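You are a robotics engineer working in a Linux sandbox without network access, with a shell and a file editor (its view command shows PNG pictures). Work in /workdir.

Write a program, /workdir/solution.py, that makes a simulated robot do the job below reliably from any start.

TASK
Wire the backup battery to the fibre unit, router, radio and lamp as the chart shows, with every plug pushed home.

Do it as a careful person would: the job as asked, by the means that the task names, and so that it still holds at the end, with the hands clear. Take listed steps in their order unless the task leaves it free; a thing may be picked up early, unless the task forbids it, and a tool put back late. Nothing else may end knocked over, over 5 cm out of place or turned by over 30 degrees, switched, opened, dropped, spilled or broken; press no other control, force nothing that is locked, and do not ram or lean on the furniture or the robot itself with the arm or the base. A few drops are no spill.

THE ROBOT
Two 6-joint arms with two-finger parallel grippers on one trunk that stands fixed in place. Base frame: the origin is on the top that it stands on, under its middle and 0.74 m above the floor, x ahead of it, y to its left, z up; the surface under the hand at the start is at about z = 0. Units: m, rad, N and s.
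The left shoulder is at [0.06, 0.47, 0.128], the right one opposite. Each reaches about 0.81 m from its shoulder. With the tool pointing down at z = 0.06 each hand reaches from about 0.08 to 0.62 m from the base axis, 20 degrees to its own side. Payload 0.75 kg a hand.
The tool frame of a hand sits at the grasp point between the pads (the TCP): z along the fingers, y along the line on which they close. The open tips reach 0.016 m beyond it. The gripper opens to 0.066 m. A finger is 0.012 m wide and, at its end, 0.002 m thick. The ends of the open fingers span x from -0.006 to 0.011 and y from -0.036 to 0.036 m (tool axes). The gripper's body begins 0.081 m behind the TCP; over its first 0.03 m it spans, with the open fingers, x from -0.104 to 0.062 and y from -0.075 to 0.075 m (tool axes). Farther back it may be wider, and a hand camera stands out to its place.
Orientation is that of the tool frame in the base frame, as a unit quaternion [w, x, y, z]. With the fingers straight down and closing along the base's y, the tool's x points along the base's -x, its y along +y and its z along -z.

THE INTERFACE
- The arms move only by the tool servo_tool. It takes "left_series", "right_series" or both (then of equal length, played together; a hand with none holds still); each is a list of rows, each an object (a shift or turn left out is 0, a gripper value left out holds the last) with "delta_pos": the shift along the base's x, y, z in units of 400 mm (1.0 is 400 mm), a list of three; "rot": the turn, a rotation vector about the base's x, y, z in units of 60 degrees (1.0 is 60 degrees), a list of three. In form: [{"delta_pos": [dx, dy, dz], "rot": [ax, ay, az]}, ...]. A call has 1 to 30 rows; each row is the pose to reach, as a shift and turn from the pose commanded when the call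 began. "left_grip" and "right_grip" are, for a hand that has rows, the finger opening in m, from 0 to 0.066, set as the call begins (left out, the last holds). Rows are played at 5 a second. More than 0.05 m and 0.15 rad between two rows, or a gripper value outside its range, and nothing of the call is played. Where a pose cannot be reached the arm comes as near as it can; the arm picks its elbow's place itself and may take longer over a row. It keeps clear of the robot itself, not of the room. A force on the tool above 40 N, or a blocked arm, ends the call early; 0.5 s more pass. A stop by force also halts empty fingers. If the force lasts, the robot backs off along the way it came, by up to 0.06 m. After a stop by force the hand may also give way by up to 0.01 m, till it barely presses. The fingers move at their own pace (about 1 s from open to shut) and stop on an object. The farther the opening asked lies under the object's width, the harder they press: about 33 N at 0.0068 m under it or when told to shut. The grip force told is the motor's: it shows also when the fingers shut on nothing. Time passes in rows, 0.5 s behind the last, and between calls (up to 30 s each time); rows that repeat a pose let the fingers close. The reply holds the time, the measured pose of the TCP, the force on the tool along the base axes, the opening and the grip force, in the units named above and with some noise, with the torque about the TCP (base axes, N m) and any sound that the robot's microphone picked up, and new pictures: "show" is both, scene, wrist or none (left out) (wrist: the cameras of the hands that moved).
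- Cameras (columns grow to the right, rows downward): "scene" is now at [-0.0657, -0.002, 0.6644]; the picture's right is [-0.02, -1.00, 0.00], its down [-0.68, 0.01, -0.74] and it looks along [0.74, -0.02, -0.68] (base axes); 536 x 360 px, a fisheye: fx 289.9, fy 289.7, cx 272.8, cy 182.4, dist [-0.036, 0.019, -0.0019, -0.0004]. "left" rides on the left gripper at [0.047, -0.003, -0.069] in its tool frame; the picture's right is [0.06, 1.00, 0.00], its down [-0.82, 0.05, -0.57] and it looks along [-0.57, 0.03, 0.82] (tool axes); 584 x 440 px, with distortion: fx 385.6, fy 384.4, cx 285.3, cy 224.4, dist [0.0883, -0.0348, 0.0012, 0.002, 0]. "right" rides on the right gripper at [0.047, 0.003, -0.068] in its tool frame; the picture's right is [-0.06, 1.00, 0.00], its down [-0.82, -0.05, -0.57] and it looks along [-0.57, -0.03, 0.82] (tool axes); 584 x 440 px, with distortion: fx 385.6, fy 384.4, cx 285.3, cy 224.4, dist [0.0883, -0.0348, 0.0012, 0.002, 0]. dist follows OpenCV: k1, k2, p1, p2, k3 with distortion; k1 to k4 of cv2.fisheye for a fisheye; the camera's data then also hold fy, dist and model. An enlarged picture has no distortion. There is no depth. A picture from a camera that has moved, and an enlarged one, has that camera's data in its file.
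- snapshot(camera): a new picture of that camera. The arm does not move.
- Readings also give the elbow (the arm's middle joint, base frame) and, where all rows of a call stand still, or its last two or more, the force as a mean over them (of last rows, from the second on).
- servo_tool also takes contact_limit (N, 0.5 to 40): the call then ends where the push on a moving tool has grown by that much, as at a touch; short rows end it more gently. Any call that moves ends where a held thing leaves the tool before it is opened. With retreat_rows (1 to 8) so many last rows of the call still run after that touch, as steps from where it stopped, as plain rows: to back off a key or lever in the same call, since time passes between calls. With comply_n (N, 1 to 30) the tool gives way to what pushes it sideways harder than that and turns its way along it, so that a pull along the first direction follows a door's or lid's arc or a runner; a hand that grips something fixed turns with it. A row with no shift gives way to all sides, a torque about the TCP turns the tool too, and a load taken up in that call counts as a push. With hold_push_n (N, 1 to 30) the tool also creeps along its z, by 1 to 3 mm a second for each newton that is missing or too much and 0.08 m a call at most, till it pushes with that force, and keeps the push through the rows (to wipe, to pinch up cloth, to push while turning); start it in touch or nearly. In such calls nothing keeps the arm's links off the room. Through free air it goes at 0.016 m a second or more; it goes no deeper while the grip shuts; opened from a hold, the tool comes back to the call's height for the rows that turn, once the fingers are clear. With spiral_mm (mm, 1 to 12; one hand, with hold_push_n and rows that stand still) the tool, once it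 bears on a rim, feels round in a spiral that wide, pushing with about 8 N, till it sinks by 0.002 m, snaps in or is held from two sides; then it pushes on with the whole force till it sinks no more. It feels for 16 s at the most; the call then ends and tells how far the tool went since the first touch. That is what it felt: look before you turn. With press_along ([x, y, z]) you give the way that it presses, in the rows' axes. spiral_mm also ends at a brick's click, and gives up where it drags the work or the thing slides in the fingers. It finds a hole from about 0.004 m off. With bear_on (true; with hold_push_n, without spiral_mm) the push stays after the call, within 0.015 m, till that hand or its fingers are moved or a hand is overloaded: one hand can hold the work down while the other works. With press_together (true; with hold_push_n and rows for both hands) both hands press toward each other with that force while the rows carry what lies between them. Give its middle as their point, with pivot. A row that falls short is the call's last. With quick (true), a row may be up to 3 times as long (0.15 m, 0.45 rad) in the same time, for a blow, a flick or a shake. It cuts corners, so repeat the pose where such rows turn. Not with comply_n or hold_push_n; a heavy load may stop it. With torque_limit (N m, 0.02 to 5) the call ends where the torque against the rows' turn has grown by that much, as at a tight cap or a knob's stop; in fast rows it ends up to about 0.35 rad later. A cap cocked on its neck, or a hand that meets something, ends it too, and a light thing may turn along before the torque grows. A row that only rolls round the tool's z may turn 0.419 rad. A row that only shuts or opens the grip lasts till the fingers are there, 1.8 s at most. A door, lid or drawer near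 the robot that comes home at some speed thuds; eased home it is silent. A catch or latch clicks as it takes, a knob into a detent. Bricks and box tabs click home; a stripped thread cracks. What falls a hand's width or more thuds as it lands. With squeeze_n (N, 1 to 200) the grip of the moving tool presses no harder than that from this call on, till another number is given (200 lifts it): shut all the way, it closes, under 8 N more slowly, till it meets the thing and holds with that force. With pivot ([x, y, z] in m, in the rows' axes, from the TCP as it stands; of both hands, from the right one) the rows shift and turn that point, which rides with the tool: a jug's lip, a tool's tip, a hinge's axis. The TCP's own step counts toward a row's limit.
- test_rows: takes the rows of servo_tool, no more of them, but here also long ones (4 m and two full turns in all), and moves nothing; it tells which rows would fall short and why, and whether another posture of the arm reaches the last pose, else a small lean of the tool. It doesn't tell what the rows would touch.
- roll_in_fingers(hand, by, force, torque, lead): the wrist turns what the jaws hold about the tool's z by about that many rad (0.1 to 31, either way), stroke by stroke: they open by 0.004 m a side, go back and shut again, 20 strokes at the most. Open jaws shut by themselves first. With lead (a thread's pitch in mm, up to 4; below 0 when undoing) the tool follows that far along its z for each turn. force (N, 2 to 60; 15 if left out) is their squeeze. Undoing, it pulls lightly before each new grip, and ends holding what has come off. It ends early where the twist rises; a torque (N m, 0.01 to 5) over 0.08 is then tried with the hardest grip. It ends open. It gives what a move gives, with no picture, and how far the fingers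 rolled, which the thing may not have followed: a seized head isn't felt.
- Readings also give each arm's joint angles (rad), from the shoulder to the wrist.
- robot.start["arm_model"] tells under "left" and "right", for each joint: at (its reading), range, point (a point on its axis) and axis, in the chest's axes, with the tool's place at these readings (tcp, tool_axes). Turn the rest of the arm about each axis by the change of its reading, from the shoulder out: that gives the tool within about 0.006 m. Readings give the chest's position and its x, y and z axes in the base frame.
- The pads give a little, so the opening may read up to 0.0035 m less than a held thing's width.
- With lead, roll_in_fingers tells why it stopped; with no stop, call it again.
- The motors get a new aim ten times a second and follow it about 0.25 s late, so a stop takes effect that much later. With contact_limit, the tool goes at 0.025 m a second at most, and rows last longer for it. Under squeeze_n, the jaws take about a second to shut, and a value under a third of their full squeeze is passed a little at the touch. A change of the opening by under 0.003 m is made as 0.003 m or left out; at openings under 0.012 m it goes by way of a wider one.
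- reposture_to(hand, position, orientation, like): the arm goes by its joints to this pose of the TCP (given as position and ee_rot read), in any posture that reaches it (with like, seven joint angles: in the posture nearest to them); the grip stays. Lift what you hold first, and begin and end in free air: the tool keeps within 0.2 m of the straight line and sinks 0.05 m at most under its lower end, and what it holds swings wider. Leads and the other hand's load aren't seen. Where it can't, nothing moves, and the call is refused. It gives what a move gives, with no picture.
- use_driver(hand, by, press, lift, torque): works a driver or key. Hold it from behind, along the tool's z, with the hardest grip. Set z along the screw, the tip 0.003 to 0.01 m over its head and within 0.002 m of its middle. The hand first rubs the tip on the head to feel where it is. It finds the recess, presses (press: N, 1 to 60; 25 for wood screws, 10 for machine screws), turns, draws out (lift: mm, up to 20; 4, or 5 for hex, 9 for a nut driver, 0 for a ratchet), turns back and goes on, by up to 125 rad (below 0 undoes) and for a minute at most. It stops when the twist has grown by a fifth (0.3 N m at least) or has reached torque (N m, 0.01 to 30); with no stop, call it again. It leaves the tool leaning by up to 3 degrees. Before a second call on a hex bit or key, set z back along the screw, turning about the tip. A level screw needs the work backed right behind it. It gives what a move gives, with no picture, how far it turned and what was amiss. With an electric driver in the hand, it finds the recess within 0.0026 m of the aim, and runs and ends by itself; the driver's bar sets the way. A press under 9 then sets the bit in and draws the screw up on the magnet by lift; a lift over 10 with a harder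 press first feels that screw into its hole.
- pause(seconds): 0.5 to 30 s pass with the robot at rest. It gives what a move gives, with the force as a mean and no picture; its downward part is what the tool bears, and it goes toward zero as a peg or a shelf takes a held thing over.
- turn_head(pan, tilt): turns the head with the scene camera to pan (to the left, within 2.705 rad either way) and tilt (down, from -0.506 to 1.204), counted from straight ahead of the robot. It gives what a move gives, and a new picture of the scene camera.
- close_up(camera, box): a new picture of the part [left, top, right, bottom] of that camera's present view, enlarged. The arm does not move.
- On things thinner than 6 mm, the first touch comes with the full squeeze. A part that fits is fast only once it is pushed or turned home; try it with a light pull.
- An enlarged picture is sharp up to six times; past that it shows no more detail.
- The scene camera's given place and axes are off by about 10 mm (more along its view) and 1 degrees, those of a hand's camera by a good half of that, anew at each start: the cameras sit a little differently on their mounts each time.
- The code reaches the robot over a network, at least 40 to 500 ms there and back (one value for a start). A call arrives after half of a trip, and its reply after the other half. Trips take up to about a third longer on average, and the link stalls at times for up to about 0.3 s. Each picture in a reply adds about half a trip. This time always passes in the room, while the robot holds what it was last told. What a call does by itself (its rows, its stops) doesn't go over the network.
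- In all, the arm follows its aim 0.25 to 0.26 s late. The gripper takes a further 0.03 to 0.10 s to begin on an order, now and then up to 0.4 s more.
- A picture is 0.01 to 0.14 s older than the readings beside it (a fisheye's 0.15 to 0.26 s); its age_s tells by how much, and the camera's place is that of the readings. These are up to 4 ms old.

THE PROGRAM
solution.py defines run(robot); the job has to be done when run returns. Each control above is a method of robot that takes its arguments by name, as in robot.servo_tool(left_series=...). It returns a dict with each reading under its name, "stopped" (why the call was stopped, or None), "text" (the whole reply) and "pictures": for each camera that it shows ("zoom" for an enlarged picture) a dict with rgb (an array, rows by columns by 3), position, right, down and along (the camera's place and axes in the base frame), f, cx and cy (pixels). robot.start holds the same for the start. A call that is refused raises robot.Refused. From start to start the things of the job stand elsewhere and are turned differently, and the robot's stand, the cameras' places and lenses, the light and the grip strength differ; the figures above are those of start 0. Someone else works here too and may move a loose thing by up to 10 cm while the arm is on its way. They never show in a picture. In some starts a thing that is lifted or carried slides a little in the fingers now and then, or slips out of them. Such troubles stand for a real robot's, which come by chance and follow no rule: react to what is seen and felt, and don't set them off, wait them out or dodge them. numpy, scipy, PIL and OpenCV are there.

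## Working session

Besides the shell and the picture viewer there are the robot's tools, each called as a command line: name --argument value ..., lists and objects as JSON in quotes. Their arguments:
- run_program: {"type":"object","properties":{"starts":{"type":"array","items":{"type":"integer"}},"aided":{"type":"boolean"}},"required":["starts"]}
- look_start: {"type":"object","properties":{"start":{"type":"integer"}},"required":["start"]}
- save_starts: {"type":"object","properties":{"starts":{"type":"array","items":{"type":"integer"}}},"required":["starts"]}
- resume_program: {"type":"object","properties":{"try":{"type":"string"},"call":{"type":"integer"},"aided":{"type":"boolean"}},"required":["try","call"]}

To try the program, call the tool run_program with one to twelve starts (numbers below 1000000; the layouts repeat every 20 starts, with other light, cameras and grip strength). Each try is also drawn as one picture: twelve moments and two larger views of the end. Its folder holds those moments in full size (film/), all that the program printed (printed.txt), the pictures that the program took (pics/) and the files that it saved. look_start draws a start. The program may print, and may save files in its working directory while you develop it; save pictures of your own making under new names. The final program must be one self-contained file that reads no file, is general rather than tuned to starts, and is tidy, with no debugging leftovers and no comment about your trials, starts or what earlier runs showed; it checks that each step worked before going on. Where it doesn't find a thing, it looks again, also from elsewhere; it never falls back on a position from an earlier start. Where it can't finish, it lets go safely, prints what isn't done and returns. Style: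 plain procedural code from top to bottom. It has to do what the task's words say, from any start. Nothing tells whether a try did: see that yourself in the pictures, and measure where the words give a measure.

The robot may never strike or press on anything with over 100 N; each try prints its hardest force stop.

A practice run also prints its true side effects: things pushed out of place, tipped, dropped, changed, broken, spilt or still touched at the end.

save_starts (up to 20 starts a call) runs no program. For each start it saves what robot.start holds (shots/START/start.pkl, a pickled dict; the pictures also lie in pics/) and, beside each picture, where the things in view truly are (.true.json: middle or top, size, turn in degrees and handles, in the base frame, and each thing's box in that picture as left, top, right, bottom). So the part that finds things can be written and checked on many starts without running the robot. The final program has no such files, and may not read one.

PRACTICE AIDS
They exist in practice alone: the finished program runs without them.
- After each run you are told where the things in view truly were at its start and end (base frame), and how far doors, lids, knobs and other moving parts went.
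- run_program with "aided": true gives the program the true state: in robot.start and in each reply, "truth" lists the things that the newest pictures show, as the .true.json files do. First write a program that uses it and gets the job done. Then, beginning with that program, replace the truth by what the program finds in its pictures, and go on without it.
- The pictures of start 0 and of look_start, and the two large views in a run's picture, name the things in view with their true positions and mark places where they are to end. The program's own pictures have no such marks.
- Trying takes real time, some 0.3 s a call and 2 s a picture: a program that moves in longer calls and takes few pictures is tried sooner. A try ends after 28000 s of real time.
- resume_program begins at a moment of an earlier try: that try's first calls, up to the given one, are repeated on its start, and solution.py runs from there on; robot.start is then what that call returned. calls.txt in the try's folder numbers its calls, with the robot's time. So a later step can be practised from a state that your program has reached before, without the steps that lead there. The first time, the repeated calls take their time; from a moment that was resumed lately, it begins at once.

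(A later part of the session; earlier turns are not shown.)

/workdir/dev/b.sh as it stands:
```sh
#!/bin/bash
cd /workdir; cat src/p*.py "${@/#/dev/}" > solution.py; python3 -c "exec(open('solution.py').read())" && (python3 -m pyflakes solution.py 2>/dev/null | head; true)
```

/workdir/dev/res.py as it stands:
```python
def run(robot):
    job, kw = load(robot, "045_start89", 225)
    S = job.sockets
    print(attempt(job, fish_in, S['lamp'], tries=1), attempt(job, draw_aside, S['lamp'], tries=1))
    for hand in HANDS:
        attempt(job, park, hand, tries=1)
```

```bash
cd /workdir && cat src/p7_pick.py
```

```text
# ---------------------------------------------------------------- picking plugs up and laying them down
# A grip is a hand with a facing (180 when the plug points away from the camera, else 0), a pitch and a roll.

PAD_MIDDLE = 0.004
PUSH_GRIP = -0.005
LOOSE_SHIFTS = (0.0, PUSH_GRIP, 0.004, -0.009, 0.008)
COLLAR_GRIP = -BODY / 2 - 0.008
LEANS = (0, 10, -10, 20, -20)
PITCHES, ROUND_ROLLS = range(-40, 31, 10), range(-30, 31, 10)
LOOK_HEIGHTS = (0.06, 0.025)
CARRY_HEIGHTS = (0.085, 0.12, 0.16, 0.2)
# Above this opening, the fingers hold a flat plug rolled, by two opposite edges.
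ACROSS_CORNERS = 0.0174


def bearing_of(axes):
    return np.degrees(np.arctan2(axes[1, 0], axes[0, 0]))


def lying(kind, place, bearing):
    return SimpleNamespace(kind=kind, place=np.r_[place[:2], KINDS[kind].body[1] / 2], axes=turn(Z * np.radians(bearing)))


def on_edge(plug):
    return plug.kind != 'round' and abs(plug.axes[2, 1]) > 0.8


def grip_pose(plug, grip, shift=PUSH_GRIP):
    """The tool pose that holds a plug this far ahead of its middle, the fingertips just off the table."""
    pitch = np.radians(grip.pitch)
    slope = np.clip(np.arcsin(plug.axes[2, 0]), -0.35, 0.35)
    axes = turn(Z * np.radians(bearing_of(plug.axes))) @ turn(-Y * slope) @ hand_axes(grip.facing, grip.pitch, grip.roll)
    depth = 0.016 - (KINDS[plug.kind].body[1] / 2 - 0.0004 - 0.005 * abs(np.sin(pitch))) / np.cos(pitch)
    return plug.place + plug.axes[:, 0] * shift - axes @ [PAD_MIDDLE, 0, depth], axes


def meets_plugs(job, place, axes):
    """Whether the open fingers, coming down to this pose, would meet a plug that sits in a socket."""
    points = [socket.place + X * ahead for socket in job.sockets.values() if socket.filled for ahead in (0.012, 0.025, 0.038)]
    return any(np.all(np.abs((point - place) @ axes[:, :2]) < (0.022, 0.036)) for point in points)


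def can_take(job, plug, grip, slack):
    place, axes = grip_pose(plug, grip)
    return (feasible(job, grip.hand, place, axes, slack) and not meets_plugs(job, place, axes)
            and reachable(grip.hand, place - axes[:, 2] * 0.045, axes, slack - 0.005))


def turns_short_way(hand, first, second):
    """Whether the wrist gets from one pose to the other without winding the lead round the long way."""
    midway = forward(hand, (inverse(hand, *first) + inverse(hand, *second)) / 2)[1]
    return midway[:2, 1] @ unit(first[1][:2, 1] + second[1][:2, 1] + 1e-9) > 0.5


def upright_grip(job, plug, hand, facing, slack, pitches, rolls, best_pitch=3):
    """The least leaning grip with this hand and facing that reaches the plug, or None."""
    for pitch, roll in sorted(product(pitches, rolls), key=lambda lean: np.hypot(lean[0] - best_pitch, 1.6 * lean[1])):
        grip = SimpleNamespace(hand=hand, facing=facing, pitch=pitch, roll=roll)
        if can_take(job, plug, grip, slack):
            return grip
    return None


def push_pose(job, socket, grip, gap, shift=PUSH_GRIP):
    """The tool pose that holds a plug with this grip, its tip at a gap from the socket."""
    place, axes = plug_before(altered(socket, axes=job.board.axes @ INWARDS), gap)
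    place, axes = grip_pose(altered(socket, place=place, axes=axes), altered(grip, roll=grip.lean), shift)
    return place, job.tilt[grip.hand] @ axes


def joint_ways(jacobian, way):
    """Which way each joint turns when the tool moves along a way."""
    return np.sign(np.linalg.solve(jacobian, np.r_[way, 0, 0, 0]))


def stances(job, socket, shift, leans, hands=HANDS):
    """The hands, pitches and sideways leans for a push into a socket; first those where least friction shows as force."""
    grips = [SimpleNamespace(hand=hand, facing=180, pitch=pitch, roll=0, lean=lean)
             for hand in hands for pitch in (10, 12, 14, 18, 22, 26, 30, 34) for lean in leans]
    for slack in (0.004, 0.0, -0.004, -0.008):
        found = [grip for grip in grips if all(feasible(job, grip.hand, *push_pose(job, socket, grip, gap, shift), slack)
                                               for gap in (-KINDS[socket.kind].length, 0.005))]
        if found:
            break
    for grip in found:
        jacobian = forward(grip.hand, inverse(grip.hand, *push_pose(job, socket, grip, 0.0, shift)))[2]
        friction = np.linalg.solve(jacobian.T, FRICTION * STIFFNESS * joint_ways(jacobian, -X))[:3]
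        grip.cost = np.linalg.norm(1.5 * friction - 15 * X) + 0.4 * abs(grip.pitch - 18) + 0.2 * abs(grip.lean)
    return sorted(found, key=lambda grip: grip.cost)[:10]


def pushing_grip(job, plug, socket, slack):
    """A grip that takes the plug where it lies and can push it into the socket, or None."""
    for roll in LEANS if plug.kind == 'round' else (0, 8, -8):
        for stance in socket.stances:
            grip = altered(stance, roll=roll)
            if can_take(job, plug, grip, slack) and turns_short_way(grip.hand, grip_pose(plug, grip),
                                                                    push_pose(job, socket, grip, 0)):
                return grip
    return None


def free_spots(job, plug, wanted):
    """Places on the table for a plug, first those near the wanted one and clear of the other leads."""
    _, table = look_down(job, wanted[1])
    others = (table.colours >= 0) & (table.colours != COLOURS.index(plug.colour))
    room = cv2.distanceTransform((~others).astype(np.uint8), cv2.DIST_L2, 3) / 1000
    spots = []
    for cell, free in zip(table.cells[::15, ::15].reshape(-1, 3), room[::15, ::15].ravel()):
        ahead, across, _ = (cell - job.board.place) @ job.board.axes
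        if 0.07 < ahead < 0.23 and abs(across) < 0.52:
            spots.append((np.linalg.norm(cell[:2] - wanted[:2]) + 8 * max(0.0, 0.035 - free), cell))
    return [cell for _, cell in sorted(spots, key=lambda spot: spot[0])]


def loose_grips(job, plug, holds, slack, rolls):
    """The least leaning grip for each hand and facing, the best first; after setbacks the other facing gets its turn."""
    grips = filter(None, [upright_grip(job, plug, hand, facing, slack, PITCHES, rolls) for hand, facing in holds])
    wanted = 180 * (job.setbacks // 2 % 2)
    return sorted(grips, key=lambda grip: np.hypot(grip.pitch, 1.6 * grip.roll) + 6 * (grip.facing != wanted))


def plan_lay(job, plug, grips, spots, turn_by, rolls):
    """The first spot where one of the grips can lay the plug down, so turned; gives that grip, the plug and the grip there."""
    for cell, grip in product(spots, grips):
        laid = lying(plug.kind, cell, bearing_of(plug.axes) + turn_by)
        pitches = [pitch for pitch in PITCHES if abs(pitch - grip.pitch) <= 20]
        put = upright_grip(job, laid, grip.hand, grip.facing, 0.0, pitches, rolls, grip.pitch)
        if put and turns_short_way(grip.hand, grip_pose(plug, grip), grip_pose(laid, put)):
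            # Taken with the pitch that it is laid down with, the plug comes down level.
            alike = altered(grip, pitch=put.pitch)
            return alike if can_take(job, plug, alike, 0.012) else grip, laid, put
    return None


def plan_shift(job, plug, holds, spots, turn_by):
    """Choose a grip, one of the spots and the grip to lay the plug down there, turned as far as the wrist allows."""
    for slack, share in ((0.012, 1.0), (0.012, 0.6), (0.0, 1.0), (0.012, 0.3), (0.0, 0.5), (0.0, 0.0)):
        # The fingers roll a flat plug with them, and too far rolled it ends on its edge.
        rolls = ROUND_ROLLS if plug.kind == 'round' else LEANS[:3] if slack else LEANS
        plan = plan_lay(job, plug, loose_grips(job, plug, holds, slack, rolls), spots, share * turn_by, rolls)
        if plan:
            return plan
    raise Setback('the %s plug lies out of reach' % plug.colour)


def seen_from(table, plug):
    """How far each cell of the map lies ahead of a plug's middle, and to its left."""
    return np.moveaxis((table.cells - plug.place) @ turn(Z * np.radians(bearing_of(plug.axes))), -1, 0)[:2]


def stretch_of(table, lead, plug, place, radius):
    """The stretch of a lead that lies round a place, as if it were a round plug that points roughly like this one."""
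    cells = table.cells[lead & (np.linalg.norm(table.cells[..., :2] - place[:2], axis=-1) < radius)]
    if not len(cells):
        raise Setback('a lead is no longer where it was')
    way = np.linalg.svd(cells - cells.mean(0), full_matrices=False)[2][0]
    way = way * np.copysign(1, way @ plug.axes[:, 0])
    return lying('round', cells.mean(0), np.degrees(np.arctan2(way[1], way[0])))


def lead_against(job, table, plug, rather):
    """Where to take a loose lead that lies on or beside a plug, if there is one, and which way to move it off."""
    along, across = seen_from(table, plug)
    ring, near = np.hypot(along, across), (np.abs(along) < 0.012) & (np.abs(across) < KINDS[plug.kind].body[0] / 2 + 0.006)
    taken = [plug.colour] + [socket.colour for socket in job.sockets.values() if socket.filled]
    for colour in [colour for colour in MIX if colour not in taken]:
        own = (table.colours == COLOURS.index(colour)).astype(np.uint8)
        pieces = cv2.connectedComponents(cv2.dilate(own, np.ones((7, 7))))[1] * own
        counts = np.bincount(pieces[near & (own > 0)], minlength=1)
        lead = pieces == counts.argmax()
        cord = lead & (cv2.morphologyEx(own, cv2.MORPH_OPEN, np.ones((8, 8))) == 0)
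        free = (table.colours < 0) | (cv2.dilate(cord.astype(np.uint8), np.ones((5, 5))) > 0)
        room = cv2.distanceTransform(cv2.medianBlur(free.astype(np.uint8), 3), cv2.DIST_L2, 3) / 1000
        fit_to_take = cord & (ring > 0.033) & (room > 0.007) & ((along > 0) | (np.abs(across) > 0.014))
        worth = np.where(fit_to_take, np.minimum(room, 0.016) - 0.3 * ring + 0.1 * along, -1)
        if counts.max() > 25 and fit_to_take.any():
            beside = stretch_of(table, lead, plug, plug.place, 0.025)
            away = beside.axes[:, 1] * np.sign((beside.place - plug.place + 0.006 * rather) @ beside.axes[:, 1])
            return stretch_of(table, cord, plug, table.cells.reshape(-1, 3)[worth.argmax()], 0.012), away
    return None, None


def cluttered(table, plug, shift, within):
    """How much of the other leads lies this near to the plug's left and right sides, where the fingers would come down."""
    along, across = seen_from(table, plug)
    beside = np.abs(across) - KINDS[plug.kind].body[0] / 2
    other = (table.colours >= 0) & (table.colours != COLOURS.index(plug.colour))
    near = other & (np.abs(along - shift) < 0.007) & (beside > 0.0005) & (beside < within)
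    return np.array([np.sum(near & (across > 0)), np.sum(near & (across < 0))])


def rolled_like(axes, model):
    across = unit(np.cross(np.cross(axes[:, 0], model[:, 1]), axes[:, 0]))
    return np.c_[axes[:, 0], across, np.cross(axes[:, 0], across)]


def in_tool(view, plug):
    """A plug's pose, and its tip, in the frame of the tool that carries the camera."""
    place, axes = (plug.place - view.tool[0]) @ view.tool[1], view.tool[1].T @ plug.axes
    tip = place + axes[:, 0] * (BODY / 2 + KINDS[plug.kind].length)
    return altered(plug, place=place, axes=axes, tip=tip)


def held_now(job, hand, plug):
    """Look at the plug between the fingers; gives its pose in the tool's frame."""
    view = close_up(job, hand, placed(plug.place + box(*[(-0.017, 0.017)] * 2, [0.0]), *tool_pose(job, hand)))
    half = KINDS[plug.kind].body[0] / 2
    pads = [placed(box((-0.004, 0.010), (side * (half - 0.002), side * (half + 0.003)), (0.0105, 0.011)), *view.tool)
            for side in (1, -1)]
    place, axes = placed(plug.place, *view.tool), view.tool[1] @ plug.axes
    spread = [0.003, 0.002, 0.003, 0.2 if plug.kind == 'round' else 0.03, 0.15, 0.05]
    fit = max((fit_plug(view, plug.colour, plug.kind, place, axes @ turn(X * roll), spread, pads, (8, 6, 4, 3))
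               for roll in ((0.0, 0.2) if plug.kind == 'round' else (0.0,))), key=lambda candidate: candidate.share)
    for pitch in (0.0, 0.2, -0.2) if fit.share < 0.8 else ():
        tilted = axes @ turn(Y * pitch)
        _, slid = slide_shape(view, [(plug_body(plug.kind), MIX[plug.colour])], place, tilted, 0.007, 40, (-0.002, 0.002), pads)
        fit = max(fit, fit_plug(view, plug.colour, plug.kind, slid, tilted, spread, pads, (16, 12, 8, 5, 3)),
                  key=lambda candidate: candidate.share)
    if plug.kind == 'round':
        fit.axes = rolled_like(fit.axes, axes)
    elif fit.share < 0.9 and opening(job, hand) > ACROSS_CORNERS:
        spread[3] = 0.15
        fit = max([fit] + [fit_plug(view, plug.colour, plug.kind, place, axes @ turn(X * roll), spread, pads)
                           for roll in (0.3, -0.3, 0.6, -0.6)], key=lambda candidate: candidate.share)
    fit = in_tool(view, fit)
    trace('held', fit.share, fit.place * 1000, fit.tip * 1000, np.degrees(turn_vector(fit.axes @ np.diag([-1, 1, -1.]))), opening(job, hand))
    if fit.share < 0.55 or abs(fit.place[1]) > 0.003:
        raise Setback('the %s plug is not between the fingers' % plug.colour)
    return fit


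def rolled_to_meet(job, plug, grip):
    """The grip, rolled as far as the arm can to meet the sides of a flat plug that does not lie level."""
    roll = np.degrees(np.arctan(plug.axes[2, 1] / plug.axes[2, 2])) * np.cos(np.radians(grip.facing))
    if plug.kind == 'round' or plug.share < 0.9 or abs(roll - grip.roll) < 12:
        return grip
    grips = [altered(grip, roll=roll) for roll in np.linspace(np.clip(roll, -30, 30), grip.roll, 5)]
    return next((grip for grip in grips if can_take(job, plug, grip, 0.0)), grip)


def carry_cord(job, stretch, take, laid, put, level, by_way_of=()):
    """Pinch a stretch of a lead where the table has this level, and lay it down elsewhere."""
    hand, (place, axes), (end, end_axes) = take.hand, grip_pose(stretch, take, 0.0), grip_pose(laid, put, 0.0)
    place[2] += level - 0.003
    trace('move lead', stretch.place, bearing_of(stretch.axes), laid.place, vars(take), vars(put))
    move(job, hand, (place - axes[:, 2] * 0.035, axes), pace=0.015, grip=0.022)
    nudge(job, hand, place - axes[:, 2] * 0.016, axes)
    move(job, hand, (place, axes), pace=0.004)
    job.holding = 'loose'
    set_grip(job, hand, 0.0)
    trace(' lead held', opening(job, hand), (tool_pose(job, hand)[0] - place) * 1000)
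    move(job, hand, (place + Z * 0.022, axes), *((point, end_axes) for point in (*by_way_of, end + Z * 0.018, end + Z * 0.005)),
         pace=0.008)
    let_go(job, hand, 0.022)


def move_lead_off(job, grip, table, plug, rather):
    """Take a loose lead that lies against a plug and lay it a little way off; gives whether there was one to move."""
    stretch, away = lead_against(job, table, plug, rather)
    take = stretch and upright_grip(job, stretch, grip.hand, grip.facing, 0.0, PITCHES, LEANS)
    for way in (0.055, 0.04, 0.025) if take else ():
        laid = altered(stretch, place=stretch.place + way * away)
        put = upright_grip(job, laid, grip.hand, grip.facing, 0.0, PITCHES, ROUND_ROLLS)
        if put and (laid.place - job.board.place) @ job.board.axes[:, 0] < TABLE_FRONT - 0.015:
            carry_cord(job, stretch, take, laid, put, min(plug.place[2] - KINDS[plug.kind].body[1] / 2, 0.002))
            return True
    return False


def hover(job, plug, grip):
    """Hold the hand over a plug; gives the map round it."""
    hand, (place, axes) = grip.hand, grip_pose(plug, grip)
    travel(job, hand, place + axes @ [0.0 if grip.facing else 0.012, 0, -LOOK_HEIGHTS[0]], axes, grip=0.05)
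    return table_map(job, hand, snapshot(job, hand), plug.place, (0.06, 0.06), job.level[hand] if grip.facing else 0.0)


def look_closely(job, plug, grip):
    """Gives the map round a plug, and the plug as seen from just above."""
    table = hover(job, plug, grip)
    guesses = [altered(guess, axes=plug.axes) for guess in plug_guesses(table, plug.colour)
               if abs(guess.axes[:, 0] @ plug.axes[:, 0]) > 0.8]
    for guess in guesses[:1] + [plug]:
        seen = recognise_plug(job, grip.hand, guess, plug.colour, [plug.kind])
        if seen:
            return table, seen
    raise Setback('the %s plug is no longer where it was' % plug.colour)


def pick_up(job, plug, grip, shifts, firmly=False):
    """Take a plug off the table, where its sides are free; gives the pose it should have in the tool's frame."""
    hand, width = grip.hand, KINDS[plug.kind].body[0]
    table, seen = look_closely(job, plug, grip)
    # A lead that lies on top may be wound round the plug's own, so it is tried to either side.
    for rather in (X, -X):
        if not move_lead_off(job, grip, table, seen, unit(rather + 0.7 * plug.axes[:, 0])):
            break
        for _ in range(2):
            plug.place = seen.place
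            table, seen = look_closely(job, plug, grip)
            if np.linalg.norm(seen.place - plug.place) < 0.02:
                break
    if firmly:
        grip = rolled_to_meet(job, seen, grip)
    shifts = [shift for shift in np.roll(shifts, job.setbacks) if feasible(job, hand, *grip_pose(seen, grip, shift), -0.004)]
    shift = min(shifts, key=lambda shift: cluttered(table, seen, shift, 0.009).sum() // 6, default=0.0)
    crowded = cluttered(table, seen, shift, 0.003).sum() >= 6
    trace('pick', plug.colour, plug.kind, vars(grip), seen.place, bearing_of(seen.axes), shift, cluttered(table, seen, shift, 0.009), cluttered(table, seen, shift, 0.003))
    if not shifts or seen.axes[:, 0] @ plug.axes[:, 0] < 0.5 or (firmly and (crowded or on_edge(seen))):
        job.glimpsed = seen
        raise Setback('the %s plug cannot be taken this way' % plug.colour)
    # Where another lead is near, the finger comes down close to the plug and wedges the two apart.
    left, right = np.where(cluttered(table, seen, shift, 0.009) < 8, 0.0055, 0.0012)
    aside = heading(bearing_of(seen.axes) + 90) * (left - right) / 2
    place, axes = grip_pose(seen, grip, shift)
    nudge(job, hand, place + aside - axes[:, 2] * LOOK_HEIGHTS[1], axes)
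    nearer = recognise_plug(job, hand, seen, plug.colour, [plug.kind])
    if nearer and nearer.axes[:, 0] @ seen.axes[:, 0] > 0.5:
        seen = nearer
    place, axes = grip_pose(seen, grip, shift)
    set_grip(job, hand, width + left + right)
    nudge(job, hand, place + aside - axes[:, 2] * 0.014, axes)
    move(job, hand, (place + aside + Z * (0.002 if crowded else -0.001 if firmly else 0.0), axes), pace=0.004)
    trace(' down', (tool_pose(job, hand)[0] - place) @ axes * 1000, place[2])
    if firmly and (place - tool_pose(job, hand)[0]) @ axes[:, 2] > 0.005:
        raise Setback('the fingers do not get down beside the %s plug' % plug.colour)
    job.holding = 'loose'
    set_grip(job, hand, 0.0)
    least = KINDS[plug.kind].body[0 if firmly else 1] - 0.004
    if least < opening(job, hand) < width + (0.0025 if firmly else 0.004):
        lifted = place + Z * 0.035 + X * max(0.0, job.board.place[0] + 0.06 - place[0]), axes
        move(job, hand, (place + Z * 0.015, axes), lifted, pace=0.008)
        if opening(job, hand) > least:
            seen.place, seen.axes = (seen.place - place) @ axes * [1, 0, 1], hand_axes(grip.facing, grip.pitch).T
            return seen
    raise Setback('the fingers missed the %s plug' % plug.colour)


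def let_go(job, hand, width=0.032):
    """Open the fingers and draw them straight back."""
    set_grip(job, hand, width)
    job.holding = None
    place, axes = tool_pose(job, hand)
    move(job, hand, (place - axes[:, 2] * 0.03, axes), pace=0.008)
    renew_command(job, hand)


def plan_tip_over(job, plug, grips, spots, slant):
    """A grip, and the poses that lay down a flat plug that stands on its edge, rolled this way; or None."""
    bearing = bearing_of(plug.axes)
    bearings = sorted(bearing + np.arange(-90, 91, 30), key=lambda turned: abs(wrap(turned - 180)))
    for farthest, turned, cell, grip in product((120, 90, 60), bearings, spots[::4], grips):
        # It is rolled past level in the air for its lead to follow, and then let go at a slant.
        steps = [(0, 0.12), (farthest / 2, 0.13), (farthest, 0.14), (70, 0.08), (50, 0.03), (50, 0.009)]
        laid, side, poses = lying(plug.kind, cell, turned), -slant if grip.facing else slant, []
        for roll, height in steps[::-1]:
            place, axes = grip_pose(laid, altered(grip, pitch=0, roll=roll * side), 0.0)
            if not feasible(job, grip.hand, place + Z * height, axes):
                break
            poses.insert(0, (place + Z * height, axes))
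        if len(poses) == len(steps) and turns_short_way(grip.hand, grip_pose(plug, grip), poses[0]):
            return grip, poses
    return None


def tip_over(job, plug, socket, grip, spots):
    """Lay down flat a plug that is held by its broad sides; gives whether there was room for it."""
    for slant in socket.slants:
        plan = plan_tip_over(job, plug, [grip], spots, slant)
        if plan:
            # The twist in the lead may let it fall to one side only, so next time the other side comes first.
            hand, poses, socket.slants = grip.hand, plan[1], [-slant]
            trace('tip over', poses[-1][0], slant, np.degrees(np.arccos(-poses[2][1][2, 2])))
            travel(job, hand, *poses[0], heights=CARRY_HEIGHTS, pace=0.02)
            move(job, hand, *poses[1:-1], pace=0.015)
            move(job, hand, poses[-1], pace=0.006)
            let_go(job, hand, opening(job, hand) + 0.016)
            socket.lies = poses[-1][0][1]
            return True
    socket.slants = [socket.slants[0], -socket.slants[0]]
    return False


def shift_plug(job, plug, socket, spots, turn_by, by_way_of=None):
    """Lay a socket's plug down at one of the spots, turned; gives False if it had to be tipped over instead."""
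    holds = list(product(HANDS, (0, 180)))
    tipping = on_edge(plug) and plan_tip_over(job, plug, loose_grips(job, plug, holds, 0.0, LEANS), spots, socket.slants[0])
    grip, laid, put = plan_shift(job, plug, [(tipping[0].hand, tipping[0].facing)] if tipping else holds, spots, turn_by)
    trace('shift', plug.place, bearing_of(plug.axes), 'to', laid.place, bearing_of(laid.axes), vars(put))
    pick_up(job, plug, grip, LOOSE_SHIFTS)
    hand, (place, axes) = grip.hand, grip_pose(laid, put, 0.0)
    if plug.kind != 'round' and opening(job, hand) < 0.013 and tip_over(job, plug, socket, grip, spots):
        return False
    if by_way_of is not None:
        # A plug that is turned high over the table twists its lead, so it comes down first.
        travel(job, hand, by_way_of, tool_pose(job, hand)[1], heights=CARRY_HEIGHTS, pace=0.02)
        move(job, hand, (np.r_[by_way_of[:2], 0.07], tool_pose(job, hand)[1]), pace=0.02)
    # The plug comes in tip first, so that its lead trails straight behind it and does not swing it round.
    behind = [place - laid.axes[:, 0] * run + Z * (0.02 + 0.2 * run) for run in (0.15, 0.12, 0.09, 0.06, 0.03, 0.0)]
    behind = next((point for point in behind if feasible(job, hand, point, lean_to_reach(job, hand, point, axes), -0.001)
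                   and np.linalg.norm(wrist_offset(hand, point, axes)) < REACH + 0.06), behind[-1])
    trace(' trail', behind, place)
    if by_way_of is None:
        travel(job, hand, behind, axes, heights=CARRY_HEIGHTS, pace=0.02)
    move(job, hand, (behind, axes), (place + Z * 0.015, axes), pace=0.015)
    move(job, hand, (place + Z * 0.002, axes), pace=0.006)
    let_go(job, hand, opening(job, hand) + 0.016)
    socket.lies = laid.place[1]
    return True
```

```bash
cd /workdir && cat src/p8_push.py src/p9_main.py
```

```text
# ---------------------------------------------------------------- pushing a plug into its socket

# How far a socket may be from where it is thought to be: seen whole, and seen half hidden by the plug.
CLEAR_SPREAD = [0.003] * 3 + [0.03] * 3
HIDDEN_SPREAD = [0.00001, 0.002, 0.002] + [0.0002] * 3
HOME_GAP = 0.0007
# The sideways force (N) that each push adds for every metre that the fingers are off the socket's axis, and its limit.
STEERING, MOST_ASIDE = 1200.0, 5.0


def sight(job, hand, plug, socket, reach, spread):
    """Look at the socket past a plug, given in the tool's frame; gives the socket as seen, and how the plug stands to it."""
    view = close_up(job, hand, placed(box([0.0], *[(-0.011 - reach, 0.011 + reach)] * 2), socket.place, socket.axes))
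    if view is None:
        raise Setback('the socket of the %s is out of view' % socket.name)
    pose = placed(plug.place, *view.tool), view.tool[1] @ plug.axes
    covers = ([placed(corners, *view.tool) for corners in fingers(opening(job, hand))]
              + [placed(corners, *pose) for corners in (plug_body(plug.kind), plug_tip(plug.kind))])
    parts, inwards, ray = socket_parts(socket.kind), socket.axes[:, 0], unit(socket.place - view.place)
    if spread is CLEAR_SPREAD:
        fit = fit_socket(view, socket, reach, covers)
    else:
        _, place = slide_shape(view, parts, socket.place, socket.axes, reach, 40, covers=covers)
        place = place - ray * ((place - socket.place) @ inwards) / (ray @ inwards)
        fit = fit_shape(view, parts, place, socket.axes, spread, 10, covers)
    seen = altered(socket, **vars(fit))
    seen.ray = ray @ seen.axes
    seen.miss = (placed([BODY / 2 + KINDS[plug.kind].length, 0, 0], *pose) - seen.place) @ seen.axes
    seen.slant = pose[1][:, 0] @ seen.axes
    # Once the tip is in the hole, the upper rim of the body tells how far it has yet to go.
    half = KINDS[plug.kind].body[1] / 2
    rim = (placed([BODY / 2, 0, half], *pose) - seen.place) @ seen.axes
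    seen.gap = (rim[2] - half) * seen.ray[0] / seen.ray[2] - rim[0]
    trace(' sight', seen.share, 'miss', seen.miss * 1000, 'gap', seen.gap * 1000, np.degrees(turn_vector(seen.axes.T @ pose[1])), 'at', seen.place * 1000, np.degrees(turn_vector(seen.axes @ INWARDS)), 'F', job.reading[hand + '_contact_force'])
    if seen.share < 0.35:
        raise Setback('the socket of the %s is not in sight' % socket.name)
    return seen


def pose_before(job, hand, held, socket, gap):
    """The tool pose that puts the held plug's tip at a gap from the socket, leant about the tip if the arm needs it."""
    place, axes = tool_for(*plug_before(socket, gap), held)
    tip = placed(held.tip, place, axes)
    for _ in range(2):
        axes = lean_to_reach(job, hand, tip - axes @ held.tip, axes)
    return tip - axes @ held.tip, axes


def tip_from(job, hand, held, socket):
    """Where the readings put the held plug's tip, in the socket's axes."""
    return (placed(held.tip, *tool_pose(job, hand)) - socket.place) @ socket.axes


def press(job, hand, held, socket, push, aside=(0.0, 0.0)):
    """Aim the joints so that the tip, on the socket's axis, bears in and aside with these forces; gives whether it may."""
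    place, axes = tool_for(*plug_before(socket, -tip_from(job, hand, held, socket)[0] - 0.0001 * min(push, 10)), held)
    joints = inverse(hand, place, axes)
    jacobian, force = forward(hand, joints)[2], socket.axes @ np.r_[push, aside]
    job.way[hand] = joint_ways(jacobian, socket.axes[:, 0])
    torques = jacobian.T @ np.r_[force, np.cross(axes @ held.tip, force)]
    aim = joints + SAG + job.trim[hand] + FRICTION * job.way[hand] + torques / STIFFNESS
    try:
        play(job, hand, list(np.linspace(job.aim[hand], aim, 5)[1:]) + [aim])
    except Setback:
        if 'left the tool' in job.reading['stopped']:
            raise
        trace('press stopped', push, job.reading['stopped'][:70])
        return False
    return True


def check_hold(job, hand, held, socket):
    """Look at the held plug again, and make sure that it can be pushed home as it is held."""
    held, length = held_now(job, hand, held), KINDS[held.kind].length
    place, axes = tool_for(*plug_before(socket, -length), held)
    deep_enough = held.place[2] < (0.018 if held.kind == 'round' else 0.0195)
    tip_ahead = held.tip[0] < -length - 0.006
    leans_back = held.axes[2, 0] > np.sin(np.radians(6.5))
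    if not (deep_enough and tip_ahead and leans_back and feasible(job, hand, place, axes, -0.01)):
        raise Setback('the %s plug sits badly in the fingers' % held.colour)
    return held


def approach(job, hand, held, socket, deeper):
    """Bring the tip up to the hole in short steps, looking after each; gives the plug as held and the socket as seen."""
    behind, _, above = (job.mount[hand].place - held.tip) @ held.axes
    clear = np.clip(-0.014 * behind / above, 0.018, 0.045)
    travel(job, hand, *pose_before(job, hand, held, socket, clear + 0.012), heights=CARRY_HEIGHTS, pace=0.02)
    held = held_now(job, hand, held)
    seen = altered(socket, place=sight(job, hand, held, socket, 0.022, CLEAR_SPREAD).place)
    for gap, reach in ((clear + 0.006, 0.01), (clear, 0.005)):
        nudge(job, hand, *pose_before(job, hand, held, seen, gap), pace=0.002, gain=0.8)
        seen = sight(job, hand, held, seen, reach, CLEAR_SPREAD)
    socket.place, socket.axes = seen.place, seen.axes
    held = check_hold(job, hand, held, seen)
    seen.place = seen.place + seen.axes @ seen.ray * deeper / seen.ray[0]
    for gap, gain in ((0.7 * clear, 0.6), (0.011, 0.5), (0.007, 0.35), (0.003, 0.3)):
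        nudge(job, hand, *pose_before(job, hand, held, seen, gap), pace=0.001 if gap < 0.012 else 0.002, gain=gain)
        seen = sight(job, hand, held, seen, 0.004, HIDDEN_SPREAD)
    move(job, hand, pose_before(job, hand, held, seen, -0.0015), pace=0.001)
    return held, seen


def settle_on_tip(seen):
    """A tip that is in the hole shows how far along the line of sight the socket truly is."""
    shift = seen.ray * seen.miss[2] / seen.ray[2]
    seen.place, seen.miss = seen.place + seen.axes @ shift, seen.miss - shift


def drive_in(job, hand, held, seen):
    """Push harder and harder, steering the plug straight; gives the socket as seen at the end."""
    now, length = held, KINDS[held.kind].length
    aside, was_home, allowed = np.zeros(2), False, True
    for push in range(5, 27, 3):
        now = held_now(job, hand, now)
        seen = sight(job, hand, now, seen, 0.003, HIDDEN_SPREAD)
        seen.inside = min(seen.miss[0], length - seen.gap) > 0.28 * length
        seen.home = was_home and seen.gap < HOME_GAP
        slid = (held.place - now.place) @ held.axes[:, 0]
        trace('drive', push - 3, aside, seen.inside, 'slid', slid * 1000)
        trace_state(job, held=held, seen=seen)
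        if seen.home or slid > 0.002 or not allowed or push > 23:
            break
        if seen.inside:
            settle_on_tip(seen)
        elif push > 14 or np.linalg.norm(seen.miss[1:]) > (0.003 if push == 5 else 0.0016):
            break
        was_home = seen.inside and seen.gap < HOME_GAP
        grip_off = seen.miss[1:] - (BODY / 2 + length - PUSH_GRIP) * seen.slant[1:]
        aside = np.clip(aside - STEERING * grip_off * (not was_home), -MOST_ASIDE, MOST_ASIDE)
        allowed = press(job, hand, held, seen, push, aside)
    return seen


def insert(job, grip, held, socket):
    """Put the held plug into its socket, push it as far as the grip allows, and let go."""
    hand, deeper = grip.hand, SOCKETS[socket.name][2]
    held.axes = held.axes @ turn(X * np.radians(grip.lean))
    socket.axes, socket.hand = job.tilt[hand] @ job.board.axes @ INWARDS, hand
    for _ in range(5):
        held, seen = approach(job, hand, held, socket, deeper)
        job.holding, socket.filled = 'plugged', True
        seen = drive_in(job, hand, held, seen)
        press(job, hand, held, seen, 0.0)
        if seen.inside:
            socket.pushes = 2 if seen.home else 0
            return let_go(job, hand)
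        # The tip stood on the plate, which shows how far off the plate truly is.
        deeper += np.clip(seen.miss[0] - 0.0005, -0.0007, 0.0007)
        job.holding, socket.filled = 'loose', False
        move(job, hand, pose_before(job, hand, held, seen, 0.015), pace=0.003)
    raise Setback('the %s plug does not find the hole of the %s' % (held.colour, socket.name))


def inspect(job, socket):
    """Look at a socket with the empty hand; gives it as seen, with the plug that sits in it, or None if none does."""
    hand, kind, colour = socket.hand, socket.kind, socket.colour
    grip = stances(job, socket, COLLAR_GRIP, LEANS, [hand])[0]
    place, axes = push_pose(job, socket, grip, -KINDS[kind].length, COLLAR_GRIP)
    travel(job, hand, place - axes[:, 2] * 0.025, axes, grip=0.036, heights=CARRY_HEIGHTS)
    home, axes = plug_before(socket, 0.002 - KINDS[kind].length)
    view = close_up(job, hand, placed(box(*[(-0.026, 0.026)] * 2, [0.0]), home, axes))
    covers = [placed(corners, *view.tool) for corners in fingers(opening(job, hand))]
    plug = SimpleNamespace(share=0.0)
    for cocked in (0 * Y, -0.15 * Y, 0.15 * Z, -0.15 * Z, 0.15 * Y):
        _, place = slide_shape(view, [(plug_body(kind), MIX[colour])], home, axes @ turn(cocked), 0.011, 40,
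                               np.linspace(-0.008, 0.008, 5), covers)
        fit = fit_plug(view, colour, kind, place, axes @ turn(cocked), [0.004] * 3 + [0.03, 0.07, 0.07], covers)
        plug = max(plug, fit, key=lambda candidate: candidate.share)
        if plug.share > 0.85:
            break
    plug.axes = rolled_like(plug.axes, axes)
    tip = (placed([BODY / 2 + KINDS[kind].length, 0, 0], plug.place, plug.axes) - socket.place) @ axes
    trace('inspect', socket.name, vars(grip), plug.share, tip * 1000, np.degrees(turn_vector(axes.T @ plug.axes)))
    if plug.share < 0.5 or np.abs(tip[1:]).max() > 0.01 or not has_colour(view, plug):
        return None
    seen = sight(job, hand, in_tool(view, plug), socket, 0.007, HIDDEN_SPREAD)
    if abs(seen.miss[1]) > 0.002 or abs(seen.miss[2]) > 0.004:
        return None
    settle_on_tip(seen)
    seen.plug, seen.grip = plug, grip
    return seen


def push_from_behind(job, seen):
    """Shut the fingers on the collar of a plug that is not yet home, and push on the back of its body."""
    hand, inwards = seen.hand, seen.axes[:, 0]
    collar = placed(COLLAR_GRIP * X, seen.plug.place, seen.plug.axes)
    straight = altered(seen.plug, place=collar - inwards * COLLAR_GRIP, axes=seen.axes)
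    place, axes = grip_pose(straight, altered(seen.grip, roll=seen.grip.lean), COLLAR_GRIP)
    place = place + axes[:, 2] * 0.001
    set_grip(job, hand, 0.03)
    move(job, hand, (place - inwards * 0.01 - axes[:, 2] * 0.015, axes), (place - inwards * 0.01, axes), pace=0.004)
    for short in (0.006, 0.003, 0.0, 0.0, 0.0, 0.0):
        nudge(job, hand, place - inwards * short, axes, pace=0.001, gain=0.5)
        if np.linalg.norm(tool_pose(job, hand)[0] - place) < 0.002:
            break
    held = in_tool(SimpleNamespace(tool=tool_pose(job, hand)), straight)
    job.holding = 'plugged'
    set_grip(job, hand, 0.0)
    trace('behind', opening(job, hand), (tool_pose(job, hand)[0] - place) @ seen.axes * 1000)
    trace_state(job, held=held, seen=seen)
    if not 0.004 < opening(job, hand) < 0.0085:
        raise Setback('the fingers missed the collar of the %s plug' % held.colour)
    aside = np.zeros(2)
    for push in (6, 10, 14, 17, 20, 23, 26):
        trace(' behind', push, tip_from(job, hand, held, seen) * 1000, aside, job.reading[hand + '_contact_force'])
        aside = np.clip(aside - STEERING * tip_from(job, hand, held, seen)[1:] * [0.7, 0.3], -MOST_ASIDE, MOST_ASIDE)
        if not press(job, hand, held, seen, push, aside):
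            break
    trace(' behind end', tip_from(job, hand, held, seen) * 1000, job.reading[hand + '_contact_force'])
    press(job, hand, held, seen, 0.0)
    let_go(job, hand, 0.026)


# ---------------------------------------------------------------- reading the chart

# The chart's colours, as parts of its paper's white. Each row has a port, a lead's stripe and a device's label.
STRIPES = {'yellow': (0.97, 0.83, 0.2), 'blue': (0.22, 0.38, 0.8), 'white': (1.02, 1.02, 1.05), 'orange': (1.0, 0.52, 0.2)}
LABELS = {'fibre unit': (1.02, 1.02, 1.05), 'router': (0.18, 0.18, 0.2), 'radio': (0.85, 0.24, 0.22), 'lamp': (0.22, 0.55, 0.38)}
PORT_COLUMN = (0.47, 0.5, 0.55)


def best_order(rows):
    """For each cell, the best sum that gives each row one name of its own, and the number of that order."""
    sums = np.array([sum(rows[name][row] for row, name in enumerate(order)) for order in permutations(rows)])
    return sums.max(0), sums.argmax(0)


def match_chart(job, view):
    """Lay four rows over the chart, at all places and slants; gives the best match and its rows."""
    best = (0.0, None)
    for slant in np.linspace(-0.12, 0.12, 7):
        across, height = np.meshgrid(np.arange(-0.2, 0.22, 0.004), np.arange(0.44, 0.08, -0.001))
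        height = height + slant * across
        points = np.stack([-0.19 - 0.36 * (height - 0.26), across, height], -1)
        rgb = sample(view.smooth, project(view, placed(points, job.board.place, job.board.axes)))
        rgb = rgb / np.percentile(rgb[110:250, 35:70], 70, axis=(0, 1))

        def rows(colour, size, aside, pitch):
            likeness = cv2.blur(np.exp(-((rgb - colour) ** 2).sum(-1) / 0.08), size)
            return [np.roll(likeness, (-row * pitch, -aside), (0, 1))[30:170, 25:80] for row in range(4)]

        for pitch in range(39, 49):
            leads, lead_order = best_order({name: rows(colour, (20, 3), 0, pitch) for name, colour in STRIPES.items()})
            devices, device_order = best_order({name: rows(colour, (6, 24), 25, pitch) for name, colour in LABELS.items()})
            total = (leads + devices + sum(rows(PORT_COLUMN, (5, 40), -24, pitch))) / 12
            cell = np.unravel_index(total.argmax(), total.shape)
            if total[cell] > best[0]:
                best = (total[cell], list(zip(PORTS, list(permutations(STRIPES))[lead_order[cell]],
                                              list(permutations(LABELS))[device_order[cell]])))
    return best


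def read_chart(job):
    """Gives the chart's rows: port, colour of the lead and device."""
    middle = placed([-0.19, 0.01, 0.26], job.board.place, job.board.axes)
    for hand, across in (('left', 0.30), ('right', 0.30), ('left', 0.24), ('right', 0.24)):
        travel(job, hand, *aim_camera(job, hand, np.array([0.49, across * SIDE[hand], 0.25]), middle, 40 * SIDE[hand]),
               grip=0.066, heights=(0.2,))
        score, rows = match_chart(job, snapshot(job, hand))
        trace('chart', score, rows)
        if score > 0.55:
            return rows
    raise Setback('the chart cannot be read')


# ---------------------------------------------------------------- the job

# How far to the side each device's plug is laid at first.
DRAWS = {'router': 0.42, 'fibre unit': 0.5, 'radio': 0.42, 'lamp': 0.5}


def recover(job):
    """After a setback, lay down or leave what the hand holds, and draw the hand back."""
    hand = job.busy
    for _ in range(3) if hand else ():
        try:
            place, axes = tool_pose(job, hand)
            if job.holding == 'loose' and opening(job, hand) > 0.002:
                clear = place + X * max(0.0, job.board.place[0] + 0.1 - place[0])
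                move(job, hand, (clear, axes), (np.r_[clear[:2], min(place[2], 0.022)], axes), pace=0.008)
            elif job.holding == 'plugged':
                move(job, hand, (place, axes))
            return let_go(job, hand, max(0.032, opening(job, hand)))
        except (Setback, job.robot.Refused):
            job.holding = None
            if tool_pose(job, hand)[0][2] > 0.06:
                with suppress(job.robot.Refused):
                    renew_command(job, hand)


def attempt(job, step, *arguments, tries):
    """Try a step till it says that it is done; gives whether it is."""
    job.glimpsed, job.setbacks = None, 0
    for _ in range(tries):
        try:
            if step(job, *arguments):
                return True
        except (Setback, job.robot.Refused) as setback:
            print('Setback:', setback)
            trace('SETBACK', setback)
            job.setbacks += 1
            recover(job)
            if isinstance(setback, Lost):
                break
    return False


def lay_ready(job, plug, socket):
    """Lay a plug down before its socket, so that the hand that is to push it in can take it."""
    side = SIDE[socket.stances[0].hand]
    shoulder, wanted = SHOULDER * [1, side, 0], socket.place + 0.11 * X
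    if side * plug.place[1] < 0:
        # It lies on the other hand's side, and changes hands in the middle.
        wanted[1] = side * min(side * wanted[1], 0.08)
    spots = free_spots(job, plug, wanted)
    # The lead may draw the plug off its spot, and turn it back; so each time it is turned farther.
    good = [cell for cell in spots if all(pushing_grip(job, lying(plug.kind, cell + 0.03 * unit(cell - shoulder), turned), socket, 0.012)
                                          for turned in (180, 180 + 22 * side))]
    nearer = sorted(spots[::3], key=lambda cell: np.linalg.norm(cell - shoulder))
    turn_by = wrap(180 + 35 * side - bearing_of(plug.axes)) + 25 * side * (socket.lays % 3)
    socket.lays += 1
    shift_plug(job, plug, socket, good + nearer, turn_by)
    socket.tried = False


def draw_aside(job, device):
    """Draw a lead by its device end to that side of the table, which brings its other end clear of the far side's leads."""
    side, port = np.sign(device.across), job.sockets[device.mate]
    far = [0.2, 0.6 * side, 0.125] if SIDE[port.stances[0].hand] == side else [0.2, 0.54 * side, 0.085]
    plug = find_plug(job, device)
    if device.kind == port.kind and side * plug.place[1] < 0 and side * plug.axes[1, 0] < -0.5:
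        raise Lost('only one %s plug is in sight' % device.colour)
    device.lies = plug.place[1]
    if side * plug.place[1] < 0:
        lay_ready(job, plug, device)
        return False
    spots = free_spots(job, plug, placed([0.09, DRAWS[device.name] * side, 0], job.board.place, job.board.axes))
    port.lies = job.board.place[1] + 0.1 * side
    return shift_plug(job, plug, device, spots, wrap(180 + 10 * side - bearing_of(plug.axes)),
                      placed(far, job.board.place, job.board.axes))


def overhang(job, colour):
    """Look for a lead of this colour that runs over the table's edge; gives its last stretch on the table, or None."""
    for across in job.board.place[1] + np.arange(-0.48, 0.5, 0.16):
        _, table = look_down(job, across)
        ahead, aside, _ = np.moveaxis((table.cells - job.board.place) @ job.board.axes, -1, 0)
        outside = np.maximum(ahead - TABLE_FRONT, np.abs(aside) - TABLE_SIDE + 0.04)
        own = table.colours == COLOURS.index(colour)
        pieces = cv2.connectedComponents(cv2.dilate(own.astype(np.uint8), np.ones((7, 7))))[1] * own
        lead = own & np.isin(pieces, pieces[own & (outside > 0.025)])
        room = cv2.distanceTransform((own | (table.colours < 0)).astype(np.uint8), cv2.DIST_L2, 3) / 1000
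        worth = np.where(lead & (outside < 0), np.minimum(room, 0.016) + 0.3 * outside, -1)
        if np.sum(worth > -1) > 40:
            place = table.cells.reshape(-1, 3)[worth.argmax()]
            return altered(stretch_of(table, lead, lying('round', place, 180), place, 0.012), colour=colour)
    return None


def fish_in(job, device):
    """Pinch a lead that hangs over the table's edge, and draw it up; gives whether there was one."""
    stretch = overhang(job, device.colour)
    if not stretch:
        return False
    port, across = job.sockets[device.mate], stretch.place[1]
    wanted, height = port.place + 0.09 * X, 0.15
    if not port.filled:
        # A loose lead slides back unless all of it has come up over the edge.
        wanted[1], height = across + np.copysign(0.35, across * (0.2 - abs(across))), 0.42
    take, laid, put = plan_shift(job, stretch, list(product(HANDS, (0, 180))), free_spots(job, stretch, wanted), 0)
    table = hover(job, stretch, take)
    stretch = stretch_of(table, table.colours == COLOURS.index(device.colour), stretch, stretch.place, 0.025)
    carry_cord(job, stretch, take, laid, put, -0.004, [np.array([wanted[0], across, height])])
    return True


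def haul_in(job, device):
    """Pull a lead by its other end, since its device end is hidden or out of reach."""
    port = job.sockets[device.mate]
    port.lies = device.lies - 0.45 * np.sign(device.across)
    plug = find_plug(job, port)
    return shift_plug(job, plug, port, free_spots(job, plug, plug.place + 0.14 * plug.axes[:, 0]), 0)


def connect(job, socket):
    """Take the next step towards a plug that is home in this socket; gives whether it is seen to be."""
    trace('== connect', socket.name, job.reading['time_s'])
    trace_state(job)
    if socket.filled:
        seen = inspect(job, socket)
        # A plug that two hard pushes have moved no farther stands at its stop.
        if seen and seen.gap < HOME_GAP * (1 + min(socket.pushes, 2) / 2):
            return True
        job.changes += 1
        if seen:
            push_from_behind(job, seen)
            socket.pushes += 1
            return False
        socket.filled, socket.pushes = False, 0
    job.changes += 1
    try:
        plug = find_plug(job, socket)
    except Lost:
        # It may sit in its socket after all; the next round looks there again.
        socket.filled = socket.hand is not None
        raise
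    # Where the last try went wrong from the place where the plug lay, it is first laid elsewhere.
    level = lying(plug.kind, plug.place, bearing_of(plug.axes))
    grip = None if socket.tried or on_edge(plug) else pushing_grip(job, level, socket, 0.008)
    socket.lies = plug.place[1]
    if grip:
        socket.tried = True
        held = held_now(job, grip.hand, pick_up(job, plug, grip, [PUSH_GRIP], firmly=True))
        socket.lies = socket.place[1]
        insert(job, grip, held, socket)
    else:
        lay_ready(job, plug, socket)
    return False


def survey(job):
    """Learn the cameras, find the sockets and give each its lead from the chart."""
    calibrate_cameras(job)
    find_board(job)
    find_sockets(job)
    for port, colour, device in read_chart(job):
        for socket, mate in ((job.sockets[port], device), (job.sockets[device], port)):
            vars(socket).update(colour=colour, mate=mate, hand=None, tried=False, pushes=0, lays=0, slants=[1, -1])
            socket.lies = job.board.place[1] + (0.3 * np.sign(socket.across) if mate == port else 0.0)
            socket.stances = stances(job, socket, PUSH_GRIP, LEANS if socket.kind == 'round' else [0])
            trace(socket.name, colour, [(grip.hand, grip.pitch, grip.lean) for grip in socket.stances])
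    return True


def wire(job, device):
    """Take one lead to its port and its device; gives whether both plugs are seen to be home."""
    port = job.sockets[device.mate]
    for _ in range(0 if port.filled or device.filled else 3):
        if attempt(job, draw_aside, device, tries=3):
            break
        if not attempt(job, fish_in, device, tries=1):
            attempt(job, haul_in, device, tries=2)
    for _ in range(3):
        if attempt(job, connect, port, tries=10) and attempt(job, connect, device, tries=10):
            return True
        if not attempt(job, fish_in, device, tries=1):
            break
    return False


def run(robot):
    job = new_job(robot)
    for hand in HANDS:
        take_command(job, hand, *park_pose(hand))
    undone = list(DRAWS)
    if attempt(job, survey, tries=2):
        trace_state(job)
        # Handling one lead can loosen another, so the last round is one in which nothing had to be touched.
        for _ in range(5):
            job.changes = 0
            undone = [name for name in DRAWS if not wire(job, job.sockets[name])]
            if not job.changes:
                break
    for hand in HANDS:
        attempt(job, park, hand, tries=1)
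    print('Not done: the leads to the ' + ', the '.join(undone) if undone else 'All eight plugs are home.')
```

```bash
cd /workdir && ls | head -80 | tr '\n' ' '; cat dev/sm.sh; cat dev/res.sh; cat dev/trace.py | head -80
```

```text
dev pics runs shots solution.py src src_028 src_031 src_032 src_033 src_035 src_042 src_043 src_044 src_045 src_052 start0 view #!/bin/bash
# sm.sh RUN from to [extra pattern]: short summary of a run's trace
for d in /workdir/runs/$1*; do awk -v a=${2:-0} -v b=${3:-99999} '$1>=a && $1<=b' $d/trace.txt | grep -a "SETBACK\| shift \| pick \|behind end\|press stopped\|tip over$4" | sed -E "s/np.float64\(([^)]*)\)/\1/g; s/\{'hand': '(.)[a-z]*', 'facing': ([0-9]+), 'pitch': (-?[0-9]+), 'roll': (-?[0-9]+)[^}]*\}/\1 f\2 p\3 r\4/; s/stopped in row.*\):/:/; s/(0\.[0-9]{3})[0-9]/\1/g; s/^([0-9]+) [0-9]+/\1/" | cut -c1-125; done
#!/bin/bash
# res.sh RUN CALL 'python statements'
cd /workdir; printf 'def run(robot):\n    job, kw = load(robot, "%s", %s)\n    S = job.sockets\n    %s\n    for hand in HANDS:\n        attempt(job, park, hand, tries=1)\n' "$1" "$2" "$3" > dev/res.py; bash dev/b.sh trace.py $4 res.py

import pickle as _pickle, copy as _copy
class _Proxy:
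    def __init__(self,robot,first=0):
        self._r=robot; self.start=robot.start; self.Refused=robot.Refused; self.n=first; self.t=robot.start.get('time_s',0); self.job=None; self.log=[]
    def __getattr__(self,k):
        f=getattr(self._r,k)
        def call(**kw):
            self.n+=1; r=f(**kw); self.t=r.get('time_s',self.t)
            if r.get('truth'):
                with open('truth.txt','a') as g: g.write('%d '%self.n+'; '.join('%s %s y%d t%d h%d'%(t['name'].replace(' plug',''),t['centre'],t['yaw'],t['tilt'],1000*(t['foot_top_z'][1]-t['foot_top_z'][0])) for t in r['truth'] if 'plug' in t['name'])+'\n')
            return r
        return call
_P=[None]
def _fmt(a):
    if isinstance(a,(float,np.floating)): return '%.4g'%a if abs(a)>=0.1 else '%.3f'%a
    if isinstance(a,(np.ndarray,list,tuple)): return '['+' '.join(_fmt(b) for b in a)+']'
    return str(a)
def trace(*a):
    p=_P[0]
    with open('trace.txt','a') as f: f.write('%d %.0f '%(p.n,p.t)+' '.join(_fmt(b) for b in a)+'\n')
def trace_state(job,**kw):
    d={k:v for k,v in vars(job).items() if k not in('robot','reading','lens')}; d['reading']={k:v for k,v in job.reading.items() if k!='pictures'}
    d['lens']={h:SimpleNamespace(**{**vars(v),'rgb':np.zeros((440,584,0)),'smooth':None}) for h,v in job.lens.items()}
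    _pickle.dump((d,kw),open('job_%d.pkl'%_P[0].n,'wb'))
def trace_servo(job,hand):
    r=job.reading
    with open('servo.txt','a') as f: f.write(' '.join('%.5f'%v for v in np.r_[_P[0].n,SIDE[hand],bool(r['stopped']),job.aim[hand],joints_now(job,hand),r[hand+'_contact_force'],r[hand+'_moment'],job.way[hand],job.trim[hand]])+'\n')
_new_job=new_job
def new_job(robot):
    _P[0]=_Proxy(robot); return _new_job(_P[0])
def load(robot,run,n):
    import glob
    d,kw=_pickle.load(open(glob.glob('/workdir/runs/%s*/job_%d.pkl'%(run,n))[0],'rb')); _P[0]=_Proxy(robot,n)
    return SimpleNamespace(**d,robot=_P[0]),SimpleNamespace(**kw)
_attempt=attempt
def attempt(job,step,*a,tries):
    if _P[0].t>LIMIT and step is not park: return False
    return _attempt(job,step,*a,tries=tries)
LIMIT=2600
_load=load
def load(robot,run,n):
    job,kw=_load(robot,run,n)
    for s in job.sockets.values(): vars(s).setdefault('slants',[1,-1])
    return job,kw
```

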